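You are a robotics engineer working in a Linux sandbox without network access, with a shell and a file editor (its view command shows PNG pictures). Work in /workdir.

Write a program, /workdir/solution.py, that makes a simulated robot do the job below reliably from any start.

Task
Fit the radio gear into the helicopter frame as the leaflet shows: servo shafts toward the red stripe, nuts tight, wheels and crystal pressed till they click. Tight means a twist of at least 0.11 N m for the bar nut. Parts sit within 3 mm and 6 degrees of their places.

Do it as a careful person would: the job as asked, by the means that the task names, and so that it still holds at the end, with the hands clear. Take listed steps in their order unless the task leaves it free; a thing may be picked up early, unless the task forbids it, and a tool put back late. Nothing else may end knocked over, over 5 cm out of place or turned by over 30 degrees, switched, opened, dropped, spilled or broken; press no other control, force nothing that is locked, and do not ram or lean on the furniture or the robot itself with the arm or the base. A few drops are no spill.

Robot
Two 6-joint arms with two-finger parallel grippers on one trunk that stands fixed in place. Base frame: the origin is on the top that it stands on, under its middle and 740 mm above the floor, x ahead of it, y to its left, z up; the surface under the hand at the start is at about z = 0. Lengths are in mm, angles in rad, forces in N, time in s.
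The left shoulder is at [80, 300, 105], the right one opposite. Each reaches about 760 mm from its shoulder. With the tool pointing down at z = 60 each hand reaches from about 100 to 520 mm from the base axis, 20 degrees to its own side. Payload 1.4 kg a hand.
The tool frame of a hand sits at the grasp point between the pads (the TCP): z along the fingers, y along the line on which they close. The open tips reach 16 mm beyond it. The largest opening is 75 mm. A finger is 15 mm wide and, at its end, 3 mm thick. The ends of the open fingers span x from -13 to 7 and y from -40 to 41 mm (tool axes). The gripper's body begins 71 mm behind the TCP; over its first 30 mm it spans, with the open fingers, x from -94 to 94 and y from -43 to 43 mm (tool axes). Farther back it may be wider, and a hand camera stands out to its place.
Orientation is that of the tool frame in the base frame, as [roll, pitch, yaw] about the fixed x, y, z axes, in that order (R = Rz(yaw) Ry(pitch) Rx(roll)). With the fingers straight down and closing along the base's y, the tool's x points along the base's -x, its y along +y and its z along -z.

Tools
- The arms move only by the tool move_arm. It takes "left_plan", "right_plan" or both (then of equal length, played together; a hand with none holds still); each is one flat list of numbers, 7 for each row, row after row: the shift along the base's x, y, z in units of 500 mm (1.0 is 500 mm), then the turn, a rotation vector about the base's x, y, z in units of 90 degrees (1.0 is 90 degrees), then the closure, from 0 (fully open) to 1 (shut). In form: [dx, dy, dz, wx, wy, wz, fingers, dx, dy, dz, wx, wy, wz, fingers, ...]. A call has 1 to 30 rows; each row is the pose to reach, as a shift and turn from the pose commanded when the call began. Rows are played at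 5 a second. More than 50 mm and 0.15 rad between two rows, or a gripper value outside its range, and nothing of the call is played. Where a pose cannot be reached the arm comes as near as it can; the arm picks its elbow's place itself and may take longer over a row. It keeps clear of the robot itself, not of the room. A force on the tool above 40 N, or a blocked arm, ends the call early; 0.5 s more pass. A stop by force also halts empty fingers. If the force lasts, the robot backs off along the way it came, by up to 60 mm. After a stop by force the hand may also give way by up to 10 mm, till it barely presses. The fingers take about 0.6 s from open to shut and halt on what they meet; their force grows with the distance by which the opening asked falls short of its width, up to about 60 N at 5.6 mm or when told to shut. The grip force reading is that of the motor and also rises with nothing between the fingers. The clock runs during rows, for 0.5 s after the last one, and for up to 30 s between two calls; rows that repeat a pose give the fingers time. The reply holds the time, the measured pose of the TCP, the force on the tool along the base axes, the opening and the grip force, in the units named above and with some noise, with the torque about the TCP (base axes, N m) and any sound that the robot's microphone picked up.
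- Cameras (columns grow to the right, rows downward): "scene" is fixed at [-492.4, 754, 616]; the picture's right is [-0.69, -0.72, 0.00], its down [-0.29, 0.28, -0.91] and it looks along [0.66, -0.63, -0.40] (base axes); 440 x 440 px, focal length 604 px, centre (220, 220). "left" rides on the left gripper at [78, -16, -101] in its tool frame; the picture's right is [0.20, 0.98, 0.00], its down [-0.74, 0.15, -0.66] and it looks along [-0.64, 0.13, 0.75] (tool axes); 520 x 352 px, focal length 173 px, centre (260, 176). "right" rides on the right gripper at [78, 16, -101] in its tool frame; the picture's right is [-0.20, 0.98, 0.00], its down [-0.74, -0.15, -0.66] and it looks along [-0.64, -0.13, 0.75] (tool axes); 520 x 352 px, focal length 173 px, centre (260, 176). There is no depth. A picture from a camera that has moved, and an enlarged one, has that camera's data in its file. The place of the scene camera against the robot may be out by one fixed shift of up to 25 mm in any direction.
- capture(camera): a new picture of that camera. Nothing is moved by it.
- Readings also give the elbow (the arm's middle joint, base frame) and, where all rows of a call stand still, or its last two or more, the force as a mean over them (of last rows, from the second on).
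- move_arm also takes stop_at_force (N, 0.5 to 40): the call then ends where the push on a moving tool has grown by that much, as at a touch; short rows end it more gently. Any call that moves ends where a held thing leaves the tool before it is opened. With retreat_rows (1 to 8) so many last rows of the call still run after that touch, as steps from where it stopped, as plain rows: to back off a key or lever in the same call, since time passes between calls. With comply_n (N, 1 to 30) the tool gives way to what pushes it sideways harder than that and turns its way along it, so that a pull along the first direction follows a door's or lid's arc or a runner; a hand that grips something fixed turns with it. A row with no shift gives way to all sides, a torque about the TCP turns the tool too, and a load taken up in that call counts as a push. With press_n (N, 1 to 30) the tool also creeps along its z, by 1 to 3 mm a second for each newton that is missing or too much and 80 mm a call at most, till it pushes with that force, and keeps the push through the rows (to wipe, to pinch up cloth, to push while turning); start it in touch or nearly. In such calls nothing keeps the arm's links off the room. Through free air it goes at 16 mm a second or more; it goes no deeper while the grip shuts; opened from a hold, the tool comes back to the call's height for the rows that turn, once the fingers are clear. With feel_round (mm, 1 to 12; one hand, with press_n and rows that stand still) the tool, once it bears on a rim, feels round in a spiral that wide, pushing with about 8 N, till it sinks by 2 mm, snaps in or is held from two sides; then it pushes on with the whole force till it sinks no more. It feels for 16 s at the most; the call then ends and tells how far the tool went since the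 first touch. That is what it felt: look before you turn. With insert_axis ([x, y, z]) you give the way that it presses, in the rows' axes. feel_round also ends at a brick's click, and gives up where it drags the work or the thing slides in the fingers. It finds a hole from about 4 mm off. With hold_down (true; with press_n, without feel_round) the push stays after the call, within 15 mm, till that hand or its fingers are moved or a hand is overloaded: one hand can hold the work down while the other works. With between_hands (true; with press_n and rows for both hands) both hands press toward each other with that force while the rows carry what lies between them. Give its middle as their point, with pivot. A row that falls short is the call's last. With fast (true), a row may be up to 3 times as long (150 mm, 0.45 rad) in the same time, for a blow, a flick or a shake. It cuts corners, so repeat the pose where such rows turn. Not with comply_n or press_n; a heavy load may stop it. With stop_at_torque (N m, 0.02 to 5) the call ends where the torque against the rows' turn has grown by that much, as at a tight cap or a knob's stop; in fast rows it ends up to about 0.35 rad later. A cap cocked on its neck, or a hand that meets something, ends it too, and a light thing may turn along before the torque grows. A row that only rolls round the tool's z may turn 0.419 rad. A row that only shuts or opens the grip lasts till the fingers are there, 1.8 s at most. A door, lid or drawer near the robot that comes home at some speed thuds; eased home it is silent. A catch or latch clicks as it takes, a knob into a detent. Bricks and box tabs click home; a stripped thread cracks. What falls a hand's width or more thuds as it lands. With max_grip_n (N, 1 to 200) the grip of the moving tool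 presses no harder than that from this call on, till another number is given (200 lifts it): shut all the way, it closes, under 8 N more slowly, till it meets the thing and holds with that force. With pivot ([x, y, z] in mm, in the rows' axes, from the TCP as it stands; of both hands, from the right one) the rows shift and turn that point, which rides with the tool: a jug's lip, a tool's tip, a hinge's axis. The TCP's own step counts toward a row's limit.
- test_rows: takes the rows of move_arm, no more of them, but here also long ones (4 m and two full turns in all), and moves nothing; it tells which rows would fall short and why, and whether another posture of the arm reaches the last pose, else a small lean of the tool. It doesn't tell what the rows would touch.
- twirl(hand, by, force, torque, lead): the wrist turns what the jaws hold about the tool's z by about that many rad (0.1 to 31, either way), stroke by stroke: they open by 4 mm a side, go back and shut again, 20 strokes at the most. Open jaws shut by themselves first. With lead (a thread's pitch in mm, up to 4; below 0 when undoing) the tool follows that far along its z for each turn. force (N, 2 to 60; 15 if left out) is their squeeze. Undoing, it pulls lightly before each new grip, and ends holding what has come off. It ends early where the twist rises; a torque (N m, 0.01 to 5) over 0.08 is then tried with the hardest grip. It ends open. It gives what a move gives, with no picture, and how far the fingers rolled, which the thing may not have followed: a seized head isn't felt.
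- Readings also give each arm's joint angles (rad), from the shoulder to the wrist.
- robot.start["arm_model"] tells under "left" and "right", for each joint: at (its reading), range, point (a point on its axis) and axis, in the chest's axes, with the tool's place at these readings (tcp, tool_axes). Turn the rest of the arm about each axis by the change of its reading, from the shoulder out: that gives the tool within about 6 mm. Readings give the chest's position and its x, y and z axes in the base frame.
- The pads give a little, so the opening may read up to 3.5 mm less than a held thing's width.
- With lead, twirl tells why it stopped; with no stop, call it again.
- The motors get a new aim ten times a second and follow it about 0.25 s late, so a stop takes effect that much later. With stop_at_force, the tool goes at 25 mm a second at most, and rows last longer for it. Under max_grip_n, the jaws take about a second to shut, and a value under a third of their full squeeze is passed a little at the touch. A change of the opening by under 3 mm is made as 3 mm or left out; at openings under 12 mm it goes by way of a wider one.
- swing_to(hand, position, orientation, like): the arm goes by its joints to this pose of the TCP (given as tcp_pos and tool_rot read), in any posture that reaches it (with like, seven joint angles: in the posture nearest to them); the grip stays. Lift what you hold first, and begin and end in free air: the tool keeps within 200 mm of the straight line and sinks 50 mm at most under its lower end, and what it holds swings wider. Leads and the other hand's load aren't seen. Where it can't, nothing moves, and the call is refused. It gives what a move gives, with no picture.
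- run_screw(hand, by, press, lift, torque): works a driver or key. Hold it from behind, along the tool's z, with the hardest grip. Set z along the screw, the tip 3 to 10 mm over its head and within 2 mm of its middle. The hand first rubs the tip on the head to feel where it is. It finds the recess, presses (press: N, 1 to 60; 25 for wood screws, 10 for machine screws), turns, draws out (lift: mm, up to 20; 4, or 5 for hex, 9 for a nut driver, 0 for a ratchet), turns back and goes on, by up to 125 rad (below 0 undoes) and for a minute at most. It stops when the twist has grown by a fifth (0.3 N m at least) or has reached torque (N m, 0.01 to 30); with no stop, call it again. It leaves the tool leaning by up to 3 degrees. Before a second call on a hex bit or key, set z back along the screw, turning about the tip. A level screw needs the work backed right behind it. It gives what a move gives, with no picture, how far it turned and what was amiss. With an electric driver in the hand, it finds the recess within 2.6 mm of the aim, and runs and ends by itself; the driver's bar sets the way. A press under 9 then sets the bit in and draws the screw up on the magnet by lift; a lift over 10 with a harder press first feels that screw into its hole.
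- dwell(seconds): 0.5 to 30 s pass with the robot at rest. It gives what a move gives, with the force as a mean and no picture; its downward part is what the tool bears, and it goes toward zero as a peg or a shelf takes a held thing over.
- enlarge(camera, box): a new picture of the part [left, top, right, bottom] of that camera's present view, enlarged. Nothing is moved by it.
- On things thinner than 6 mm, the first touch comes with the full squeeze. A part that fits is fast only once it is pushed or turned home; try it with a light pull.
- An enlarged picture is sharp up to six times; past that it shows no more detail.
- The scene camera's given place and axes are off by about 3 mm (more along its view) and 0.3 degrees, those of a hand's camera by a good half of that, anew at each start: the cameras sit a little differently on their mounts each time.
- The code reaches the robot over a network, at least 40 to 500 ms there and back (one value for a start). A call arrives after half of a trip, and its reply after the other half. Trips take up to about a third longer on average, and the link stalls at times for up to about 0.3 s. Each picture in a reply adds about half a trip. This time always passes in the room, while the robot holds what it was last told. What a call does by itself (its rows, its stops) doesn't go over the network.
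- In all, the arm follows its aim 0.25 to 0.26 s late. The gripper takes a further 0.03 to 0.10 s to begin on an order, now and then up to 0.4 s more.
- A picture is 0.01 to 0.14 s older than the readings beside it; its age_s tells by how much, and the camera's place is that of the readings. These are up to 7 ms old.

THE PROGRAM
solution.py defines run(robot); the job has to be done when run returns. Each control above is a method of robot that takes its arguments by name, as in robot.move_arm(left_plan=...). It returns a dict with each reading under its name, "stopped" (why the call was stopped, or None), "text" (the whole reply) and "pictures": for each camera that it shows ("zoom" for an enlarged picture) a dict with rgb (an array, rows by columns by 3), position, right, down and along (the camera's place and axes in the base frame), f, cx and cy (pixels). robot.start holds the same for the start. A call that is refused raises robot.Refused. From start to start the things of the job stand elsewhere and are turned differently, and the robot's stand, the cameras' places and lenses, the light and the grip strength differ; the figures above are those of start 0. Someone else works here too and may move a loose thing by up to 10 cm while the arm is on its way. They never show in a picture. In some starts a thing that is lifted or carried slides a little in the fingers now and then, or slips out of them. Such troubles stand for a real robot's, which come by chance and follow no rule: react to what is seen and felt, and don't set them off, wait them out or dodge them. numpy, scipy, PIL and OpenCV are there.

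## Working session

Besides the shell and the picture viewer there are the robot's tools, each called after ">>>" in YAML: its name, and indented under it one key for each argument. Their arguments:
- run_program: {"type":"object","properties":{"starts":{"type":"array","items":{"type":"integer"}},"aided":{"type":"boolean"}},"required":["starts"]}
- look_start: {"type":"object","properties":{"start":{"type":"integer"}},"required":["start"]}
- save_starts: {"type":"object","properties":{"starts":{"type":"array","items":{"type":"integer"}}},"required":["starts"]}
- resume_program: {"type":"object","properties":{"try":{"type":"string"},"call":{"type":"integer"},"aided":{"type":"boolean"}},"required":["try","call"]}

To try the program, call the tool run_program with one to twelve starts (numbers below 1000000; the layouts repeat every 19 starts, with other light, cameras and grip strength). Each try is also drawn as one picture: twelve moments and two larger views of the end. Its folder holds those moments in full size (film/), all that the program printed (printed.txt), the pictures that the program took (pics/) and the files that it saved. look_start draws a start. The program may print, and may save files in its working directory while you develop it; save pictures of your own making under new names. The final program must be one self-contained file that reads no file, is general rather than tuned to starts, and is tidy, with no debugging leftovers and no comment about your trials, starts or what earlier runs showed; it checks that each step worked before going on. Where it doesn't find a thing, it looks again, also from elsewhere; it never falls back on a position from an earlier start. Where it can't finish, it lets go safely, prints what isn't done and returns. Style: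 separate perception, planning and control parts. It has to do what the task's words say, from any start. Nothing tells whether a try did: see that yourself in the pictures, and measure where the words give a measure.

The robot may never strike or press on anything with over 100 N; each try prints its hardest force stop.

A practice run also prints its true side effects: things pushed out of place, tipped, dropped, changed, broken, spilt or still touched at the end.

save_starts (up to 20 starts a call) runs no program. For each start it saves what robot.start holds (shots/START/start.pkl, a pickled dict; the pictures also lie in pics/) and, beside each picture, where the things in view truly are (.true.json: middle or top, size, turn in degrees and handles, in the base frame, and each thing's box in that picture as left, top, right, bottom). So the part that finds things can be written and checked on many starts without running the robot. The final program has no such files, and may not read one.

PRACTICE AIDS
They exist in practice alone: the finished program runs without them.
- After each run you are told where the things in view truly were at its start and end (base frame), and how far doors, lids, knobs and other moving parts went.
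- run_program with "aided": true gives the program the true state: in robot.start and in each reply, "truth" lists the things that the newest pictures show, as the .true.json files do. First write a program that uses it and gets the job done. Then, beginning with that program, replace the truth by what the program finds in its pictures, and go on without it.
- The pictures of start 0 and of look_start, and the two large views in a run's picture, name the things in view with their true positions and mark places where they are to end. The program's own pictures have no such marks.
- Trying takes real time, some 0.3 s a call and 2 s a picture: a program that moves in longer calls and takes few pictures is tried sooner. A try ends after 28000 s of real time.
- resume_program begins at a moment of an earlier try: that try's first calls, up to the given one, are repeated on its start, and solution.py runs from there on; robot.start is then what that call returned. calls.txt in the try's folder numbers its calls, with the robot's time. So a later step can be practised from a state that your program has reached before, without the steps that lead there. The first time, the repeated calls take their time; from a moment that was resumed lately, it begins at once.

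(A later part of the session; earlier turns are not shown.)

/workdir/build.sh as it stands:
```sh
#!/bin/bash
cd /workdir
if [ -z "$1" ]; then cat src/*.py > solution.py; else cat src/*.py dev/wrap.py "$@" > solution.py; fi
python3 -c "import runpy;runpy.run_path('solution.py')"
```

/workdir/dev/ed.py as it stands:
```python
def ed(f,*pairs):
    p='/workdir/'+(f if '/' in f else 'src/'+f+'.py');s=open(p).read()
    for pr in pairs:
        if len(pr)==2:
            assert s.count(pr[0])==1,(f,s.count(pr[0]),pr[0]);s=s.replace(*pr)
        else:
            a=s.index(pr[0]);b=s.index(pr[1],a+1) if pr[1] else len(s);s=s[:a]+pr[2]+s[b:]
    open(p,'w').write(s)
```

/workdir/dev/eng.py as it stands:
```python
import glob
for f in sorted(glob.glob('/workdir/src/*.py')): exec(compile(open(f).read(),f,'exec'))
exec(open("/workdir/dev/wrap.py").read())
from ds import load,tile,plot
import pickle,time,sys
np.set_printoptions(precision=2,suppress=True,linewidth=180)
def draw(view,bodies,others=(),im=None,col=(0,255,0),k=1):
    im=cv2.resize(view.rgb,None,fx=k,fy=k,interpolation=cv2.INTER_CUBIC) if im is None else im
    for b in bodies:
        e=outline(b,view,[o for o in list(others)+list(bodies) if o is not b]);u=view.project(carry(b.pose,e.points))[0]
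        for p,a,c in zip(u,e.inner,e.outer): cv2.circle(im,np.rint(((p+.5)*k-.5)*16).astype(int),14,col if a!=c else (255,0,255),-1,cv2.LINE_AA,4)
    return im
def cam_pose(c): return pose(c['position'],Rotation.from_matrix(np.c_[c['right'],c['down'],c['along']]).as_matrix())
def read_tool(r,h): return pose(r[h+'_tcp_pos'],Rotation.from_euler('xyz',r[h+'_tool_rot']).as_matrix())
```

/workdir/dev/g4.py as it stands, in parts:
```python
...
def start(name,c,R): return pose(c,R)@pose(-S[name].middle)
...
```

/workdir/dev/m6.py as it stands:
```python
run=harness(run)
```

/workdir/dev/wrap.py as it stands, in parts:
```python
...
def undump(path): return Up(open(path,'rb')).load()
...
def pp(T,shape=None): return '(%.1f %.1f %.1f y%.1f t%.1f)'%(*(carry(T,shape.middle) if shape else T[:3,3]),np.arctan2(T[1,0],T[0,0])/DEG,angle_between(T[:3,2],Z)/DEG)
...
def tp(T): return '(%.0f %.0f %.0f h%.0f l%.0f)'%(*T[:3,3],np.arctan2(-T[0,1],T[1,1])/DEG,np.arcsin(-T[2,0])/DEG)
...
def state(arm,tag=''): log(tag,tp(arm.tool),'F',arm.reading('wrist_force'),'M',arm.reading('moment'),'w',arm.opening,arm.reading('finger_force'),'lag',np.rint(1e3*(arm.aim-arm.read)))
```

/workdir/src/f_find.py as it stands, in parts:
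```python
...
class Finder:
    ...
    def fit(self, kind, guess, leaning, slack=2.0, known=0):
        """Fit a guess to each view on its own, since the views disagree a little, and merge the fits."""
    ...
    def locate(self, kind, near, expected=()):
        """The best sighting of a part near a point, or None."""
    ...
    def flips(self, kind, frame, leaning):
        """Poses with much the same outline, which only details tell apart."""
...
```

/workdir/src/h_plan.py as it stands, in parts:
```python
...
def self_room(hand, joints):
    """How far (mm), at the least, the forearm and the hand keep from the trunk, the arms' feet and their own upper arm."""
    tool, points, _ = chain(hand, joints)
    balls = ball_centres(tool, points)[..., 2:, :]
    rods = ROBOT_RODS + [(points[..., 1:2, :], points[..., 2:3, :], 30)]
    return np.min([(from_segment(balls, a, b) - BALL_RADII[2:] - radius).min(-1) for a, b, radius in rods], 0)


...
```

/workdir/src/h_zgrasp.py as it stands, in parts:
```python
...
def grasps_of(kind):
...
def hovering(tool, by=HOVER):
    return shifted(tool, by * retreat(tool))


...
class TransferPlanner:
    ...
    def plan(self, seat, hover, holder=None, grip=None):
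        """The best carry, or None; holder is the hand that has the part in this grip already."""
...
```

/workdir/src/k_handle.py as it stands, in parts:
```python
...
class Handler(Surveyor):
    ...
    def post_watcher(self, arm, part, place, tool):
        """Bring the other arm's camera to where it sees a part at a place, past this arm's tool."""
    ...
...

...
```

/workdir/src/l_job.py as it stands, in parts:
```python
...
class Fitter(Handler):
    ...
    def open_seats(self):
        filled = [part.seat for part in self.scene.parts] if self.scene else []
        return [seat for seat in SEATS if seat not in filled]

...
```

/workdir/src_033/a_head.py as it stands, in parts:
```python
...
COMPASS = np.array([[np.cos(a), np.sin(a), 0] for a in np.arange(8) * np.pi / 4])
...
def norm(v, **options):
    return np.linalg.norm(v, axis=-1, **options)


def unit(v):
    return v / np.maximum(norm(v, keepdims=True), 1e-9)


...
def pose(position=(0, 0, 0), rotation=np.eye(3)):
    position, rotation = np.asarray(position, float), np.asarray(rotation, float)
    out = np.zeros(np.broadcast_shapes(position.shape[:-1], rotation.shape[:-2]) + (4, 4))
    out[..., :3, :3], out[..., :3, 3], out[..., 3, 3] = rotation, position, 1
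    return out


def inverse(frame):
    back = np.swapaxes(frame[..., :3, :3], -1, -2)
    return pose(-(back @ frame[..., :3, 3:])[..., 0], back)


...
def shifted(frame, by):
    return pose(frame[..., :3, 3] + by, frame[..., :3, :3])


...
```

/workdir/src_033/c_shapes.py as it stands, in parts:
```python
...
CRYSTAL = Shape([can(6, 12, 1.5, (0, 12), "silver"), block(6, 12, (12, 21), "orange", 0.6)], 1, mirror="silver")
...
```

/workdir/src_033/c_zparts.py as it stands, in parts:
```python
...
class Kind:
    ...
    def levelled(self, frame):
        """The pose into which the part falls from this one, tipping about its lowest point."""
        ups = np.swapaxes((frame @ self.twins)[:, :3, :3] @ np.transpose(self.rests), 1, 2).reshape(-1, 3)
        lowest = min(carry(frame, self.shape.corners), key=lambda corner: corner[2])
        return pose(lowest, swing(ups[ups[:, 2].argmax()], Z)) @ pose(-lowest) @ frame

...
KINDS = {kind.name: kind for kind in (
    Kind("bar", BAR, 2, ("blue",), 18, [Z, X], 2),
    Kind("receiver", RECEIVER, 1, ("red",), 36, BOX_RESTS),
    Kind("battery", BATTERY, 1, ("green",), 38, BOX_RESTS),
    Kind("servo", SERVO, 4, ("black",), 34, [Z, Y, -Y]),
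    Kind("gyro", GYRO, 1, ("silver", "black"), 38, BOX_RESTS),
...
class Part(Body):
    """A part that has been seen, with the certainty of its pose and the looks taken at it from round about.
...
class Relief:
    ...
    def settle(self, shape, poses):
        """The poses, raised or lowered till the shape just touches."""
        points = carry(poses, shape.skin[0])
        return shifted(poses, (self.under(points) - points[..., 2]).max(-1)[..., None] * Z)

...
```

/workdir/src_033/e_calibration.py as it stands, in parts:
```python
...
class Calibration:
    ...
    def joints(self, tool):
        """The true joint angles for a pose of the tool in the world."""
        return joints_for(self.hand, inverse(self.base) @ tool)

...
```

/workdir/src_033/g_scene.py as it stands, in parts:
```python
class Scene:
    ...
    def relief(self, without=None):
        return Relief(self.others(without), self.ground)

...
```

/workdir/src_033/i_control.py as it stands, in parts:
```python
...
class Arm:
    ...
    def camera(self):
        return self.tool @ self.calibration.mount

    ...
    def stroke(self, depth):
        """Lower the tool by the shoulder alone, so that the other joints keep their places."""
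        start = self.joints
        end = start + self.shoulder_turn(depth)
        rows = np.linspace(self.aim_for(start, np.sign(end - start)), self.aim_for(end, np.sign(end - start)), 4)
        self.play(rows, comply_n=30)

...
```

View /workdir/pics/a.png

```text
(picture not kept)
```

```bash
cd /workdir; cat > /tmp/e1.py <<'E'
import sys;sys.path.insert(0,'/workdir/dev')
from ed import ed
ed('h_plan',('cost = (3 * (unit(sight) @ unit(other_eye - middle)) ** 2 + norm','cost = (2 / (1.02 - (unit(sight) @ unit(other_eye - middle)) ** 2) + norm'))
ed('f_find',('''0.5 * norm(step[3:]), 0.12)''','''0.5 * norm(step[3:]), 0.12 if len(views) > 1 else 0.18)'''),
('''        expected = [self.fit(kind, part.pose, leaning, 3, known)]''','''    def locate(''','''        same = self.fit(kind, part.pose, leaning, 3, known)
        flipped = [self.fit(kind, flip, leaning) for flip in self.flips(kind, same.pose, leaning)]
        return self.locate(kind, part.middle, [replace(s, merit=s.merit + (0.2 if s is same else 0.12) * s.sure)
                                               for s in (same, *flipped)])

'''))
ed('h_zgrasp',('''    "bar": [''','''    "nut": [''','''    "bar": [(X, 16, [((0, 0, 8), 0), ((0, 0, 11), 0.2)]), (Y, 16, [((0, 0, 12.5), 0.5), ((0, 0, 14.5), 0.8)]),
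            (Z, 16, [((0, 0, 8), 0.4)]), (X, 12, [((0, y, 5), 1.5 + abs(y) / 50) for y in (-68, -38, 38, 68)]),
            (Z, 7, [((0, y, 3.5), 1.5 + abs(y) / 50) for y in (-68, -38, 38, 68)])],
'''),
('''((-1, 0, 16.5), 0.2)]), (X, 6, [((0, 0, 17), 0.1)])],''','''((-1, 0, 16.5), 0.2)]), (X, 6, [((0, 0, 17), 0.1)]),
                (Y, 12, [((x, 0, 4), 1.5) for x in (-1, 1)]),
                (Z, 21, [((x, y, 10.5), 1.5) for x in (-1, 1) for y in (-3, 3)])],'''),
('np.minimum(0.6 * toppling, 0.35)','np.minimum(0.6 * toppling, 0.65)'))
ed('k_handle',('for extra in (22, 15, 9))','for extra in (9, 15, 22))'),
('''        self.post_watcher(arm, part, entry, entry @ inverse(arm.grip))
        for attempt in range(6):
            aside = 0.5 * COMPASS[2 * attempt % len(COMPASS)] * (attempt > 1)
''','''        for attempt in range(6):
            if attempt % 2 == 0:
                self.post_watcher(arm, part, entry, entry @ inverse(arm.grip))
                aside = np.zeros(3)
'''),
('''                break
            arm.stroke(-5)
''','''                break
            aside = self.misjudged(part, entry)
            arm.stroke(-5)
'''),
('''    def insert(self, arm, seat, end):''','''    def misjudged(self, part, entry):
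        """How far sideways the cameras misplace a part that stands on the rim, to judge by the height they give."""
        first, second = (unit(part.middle - arm.camera[:3, 3]) for arm in self.arms.values())
        slope = (first + second) / (first + second)[2] * [1, 1, 0]
        return slope * np.clip(part.pose[2, 3] - entry[2, 3], -1, 1) * max(first @ second, 0)

    def insert(self, arm, seat, end):'''))
ed('l_job',('ATTEMPTS = 16','ATTEMPTS = 24'))
E
python3 /tmp/e1.py; cd dev; cat > w15.py <<'E'
from eng import *
print({k:len(grasps_of(v)) for k,v in KINDS.items()})
def last(run,n,name,at):
    S=undump(sorted(glob.glob('../runs/%s_start%d/d/*state.pkl'%(run,n)))[-1]);L=[]
    for f in sorted(glob.glob('../runs/%s_start%d/d/*loc_%s.pkl'%(run,n,name))):
        v,b,kind,near,r=undump(f)
        if norm(near[:2]-at)<6 and r and r.sure: L.append(r);K=kind
    r=max(L,key=lambda r:r.support);S.scene.parts=[p for p in S.scene.parts if p.seat or p.kind is not K];p=Part(K.shape,r.pose,K);S.scene.parts.append(p)
    return S,p
if __name__=='__main__':
  for n,name,at in ((230,'bar',(-253,50)),(246,'bar',(-176,-98)),(235,'bar',(-231,189)),(245,'bar',(-230,76)),(241,'crystal',(-105,147))):
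    if sys.argv[1:] and str(n) not in sys.argv: continue
    S,p=last('033',n,name,at);K=p.kind
    for _ in range(4):
        t=time.time();r=S.plan(p,S.open_seats()[0],[])
        print(n,pp(p.pose),r and (r.hand[0],r.final,round(float(r.cost),1),r.grasp.width,r.grasp.contact.tolist(),tp(r.start@r.grasp.tool),tp(r.end@r.grasp.tool),pp(r.end)[-6:],self_room(r.hand,S.arms[r.hand].calibration.joints(r.start@r.grasp.tool)).round()),'%.0fs'%(time.time()-t))
        if not r or r.final: break
        p.pose=S.scene.relief(p).settle(K.shape,K.levelled(r.end))
E
python3 w15.py
```

```text
{'bar': 2505, 'receiver': 1728, 'battery': 1728, 'servo': 4332, 'gyro': 1728, 'wheel': 648, 'nut': 864, 'crystal': 3024}
230 (-245.9 48.0 8.0 y-150.3 t90.0) ('r', False, 7.8, 16, [0.0, 0.0, 12.5], '(-262 51 21 h170 l-0)', '(-145 17 38 h30 l53)', 't36.8)', np.float64(15.0)) 3s
230 (-145.5 16.8 12.0 y30.0 t0.0) ('l', True, 1.1, 16, [0.0, 0.0, 11.0], '(-148 21 33 h-60 l25)', '(-28 -55 75 h-90 l25)', ' t0.0)', np.float64(71.0)) 0s
246 (-168.7 -95.7 20.0 y7.7 t90.0) ('l', False, 6.1, 16, [0.0, 0.0, 14.5], '(-190 -108 29 h-150 l-30)', '(-178 -98 41 h-30 l42)', 't18.4)', np.float64(49.0)) 3s
246 (-177.5 -98.5 12.0 y-30.0 t0.0) ('l', True, 1.1, 16, [0.0, 0.0, 8.0], '(-175 -94 30 h-120 l30)', '(-28 -54 72 h-90 l30)', ' t0.0)', np.float64(88.0)) 0s
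235 (-228.3 189.8 8.5 y-8.8 t26.5) ('l', False, 10.1, 16, [0.0, 0.0, 14.5], '(-237 189 35 h-7 l-9)', '(-179 38 39 h-150 l-35)', ' t0.0)', np.float64(-14.0)) 1s
235 (-175.0 40.0 12.0 y-150.0 t0.0) ('l', True, 1.1, 16, [0.0, 0.0, 11.0], '(-177 44 33 h-60 l25)', '(-28 -55 75 h-90 l25)', ' t0.0)', np.float64(46.0)) 0s
245 (-227.9 76.4 9.7 y161.6 t18.4) ('l', False, 11.0, 16, [0.0, 0.0, 14.5], '(-233 75 37 h-17 l-17)', '(-179 -62 39 h-150 l-35)', ' t0.0)', np.float64(-18.0)) 0s
245 (-175.0 -60.0 12.0 y-150.0 t0.0) ('l', True, 0.6, 16, [0.0, 0.0, 11.0], '(-176 -58 34 h-60 l10)', '(-28 -58 76 h-90 l10)', ' t0.0)', np.float64(42.0)) 0s
241 (-95.4 147.4 15.0 y-30.7 t87.7) ('l', False, 5.5, 12, [0.0, 0.0, 17.0], '(-113 158 29 h149 l-33)', '(-151 206 33 h-30 l55)', ' t0.0)', np.float64(59.0)) 10s
241 (-140.0 200.0 12.0 y-30.0 t0.0) ('l', True, 0.1, 12, [0.0, 0.0, 17.0], '(-142 201 40 h-30 l10)', '(27 64 71 h-0 l10)', ' t0.0)', np.float64(83.0)) 0s
```

```bash
cd /workdir/dev; cat > w16.py <<'E'
from w15 import *
for n,name,at in ((235,'bar',(-231,189)),(245,'bar',(-230,76))):
    S,p=last('033',n,name,at);sh=[]
    for _ in range(11):
        r=S.plan(p,S.open_seats()[0],sh)
        print(n,r and (r.hand[0],r.final,round(float(r.cost),1),r.grasp.width,r.grasp.contact.tolist(),tp(r.start@r.grasp.tool),[round(self_room(r.hand,S.arms[r.hand].calibration.joints(hovering(r.start@r.grasp.tool,b)))) for b in (0,32)]))
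        if not r: break
        sh.append((r.hand,r.start@r.grasp.tool,np.inf))
S,p=last('033',241,'crystal',(-105,147))
for d in (0,1.5,3):
    p.pose=shifted(p.pose,d*(X-Y)/2);r=S.plan(p,S.open_seats()[0],[]);print(pp(p.pose,CRYSTAL),r and (r.cost,r.grasp.width,r.grasp.contact))
E
python3 w16.py; grep -n "^HOLDER" -A1 ../src/c_shapes.py
```

```text
{'bar': 2505, 'receiver': 1728, 'battery': 1728, 'servo': 4332, 'gyro': 1728, 'wheel': 648, 'nut': 864, 'crystal': 3024}
235 ('l', False, 10.1, 16, [0.0, 0.0, 14.5], '(-237 189 35 h-7 l-9)', [-14, -4])
235 ('l', False, 13.5, 16, [0.0, 0.0, 11.0], '(-238 187 28 h-99 l-17)', [-21, -17])
235 ('l', False, 14.4, 12, [0.0, -38.0, 5.0], '(-241 151 23 h-99 l10)', [-15, -23])
235 ('l', False, 15.1, 12, [0.0, -68.0, 5.0], '(-245 121 20 h-99 l5)', [-16, -23])
235 ('r', False, 15.5, 12, [0.0, 38.0, 5.0], '(-241 147 21 h81 l39)', [-5, -13])
235 ('l', False, 15.7, 16, [0.0, 0.0, 8.0], '(-237 190 25 h-99 l-4)', [-24, -34])
235 ('l', False, 16.0, 16, [0.0, 0.0, 8.0], '(-235 195 25 h81 l-23)', [-21, -33])
235 ('l', False, 16.1, 12, [0.0, -38.0, 5.0], '(-241 151 23 h-99 l-22)', [-17, -15])
235 ('l', False, 16.3, 12, [0.0, -38.0, 5.0], '(-240 152 20 h-99 l-4)', [-19, -21])
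235 ('l', False, 17.1, 12, [0.0, -68.0, 5.0], '(-244 125 20 h-99 l-8)', [-18, -17])
235 ('l', True, 17.6, 16, [0.0, 0.0, 11.0], '(-238 192 28 h-99 l10)', [-40, -49])
245 ('l', False, 11.0, 16, [0.0, 0.0, 14.5], '(-233 75 37 h-17 l-17)', [-18, -10])
245 ('l', True, 13.5, 16, [0.0, 0.0, 11.0], '(-236 72 29 h-108 l-29)', [-41, -24])
245 ('l', False, 15.0, 12, [0.0, -38.0, 5.0], '(-245 38 24 h-108 l-29)', [-31, -21])
245 ('l', False, 15.2, 12, [0.0, -68.0, 5.0], '(-253 11 21 h-108 l-24)', [-25, -17])
245 ('r', False, 16.3, 12, [0.0, 68.0, 5.0], '(-254 9 20 h72 l34)', [-23, -16])
245 None
(-104.4 152.7 15.4 y-30.7 t87.7) (np.float64(5.486873464412826), 12, array([ 0.,  0., 17.]))
(-103.7 152.0 15.4 y-30.7 t87.7) (np.float64(8.826112357713662), 12, array([ 0.,  0., 17.]))
(-102.2 150.5 15.4 y-30.7 t87.7) (np.float64(9.265952460875624), 12, array([1., 0., 4.]))
62:HOLDER = Shape([block((-129, -111), (118, 142), (MAT_TOP, 20), "white", 1)])
63-LEAFLET = Shape([Solid(np.array([(x, y, z) for x, z in ((105, 0), (290, 0), (275, 268)) for y in (-215, 215.)]), "white")], 10)
```

```bash
cd /workdir; ./build.sh dev/m6.py; rm -rf src_034; cp -r src src_034
```

```text
(no output)
```

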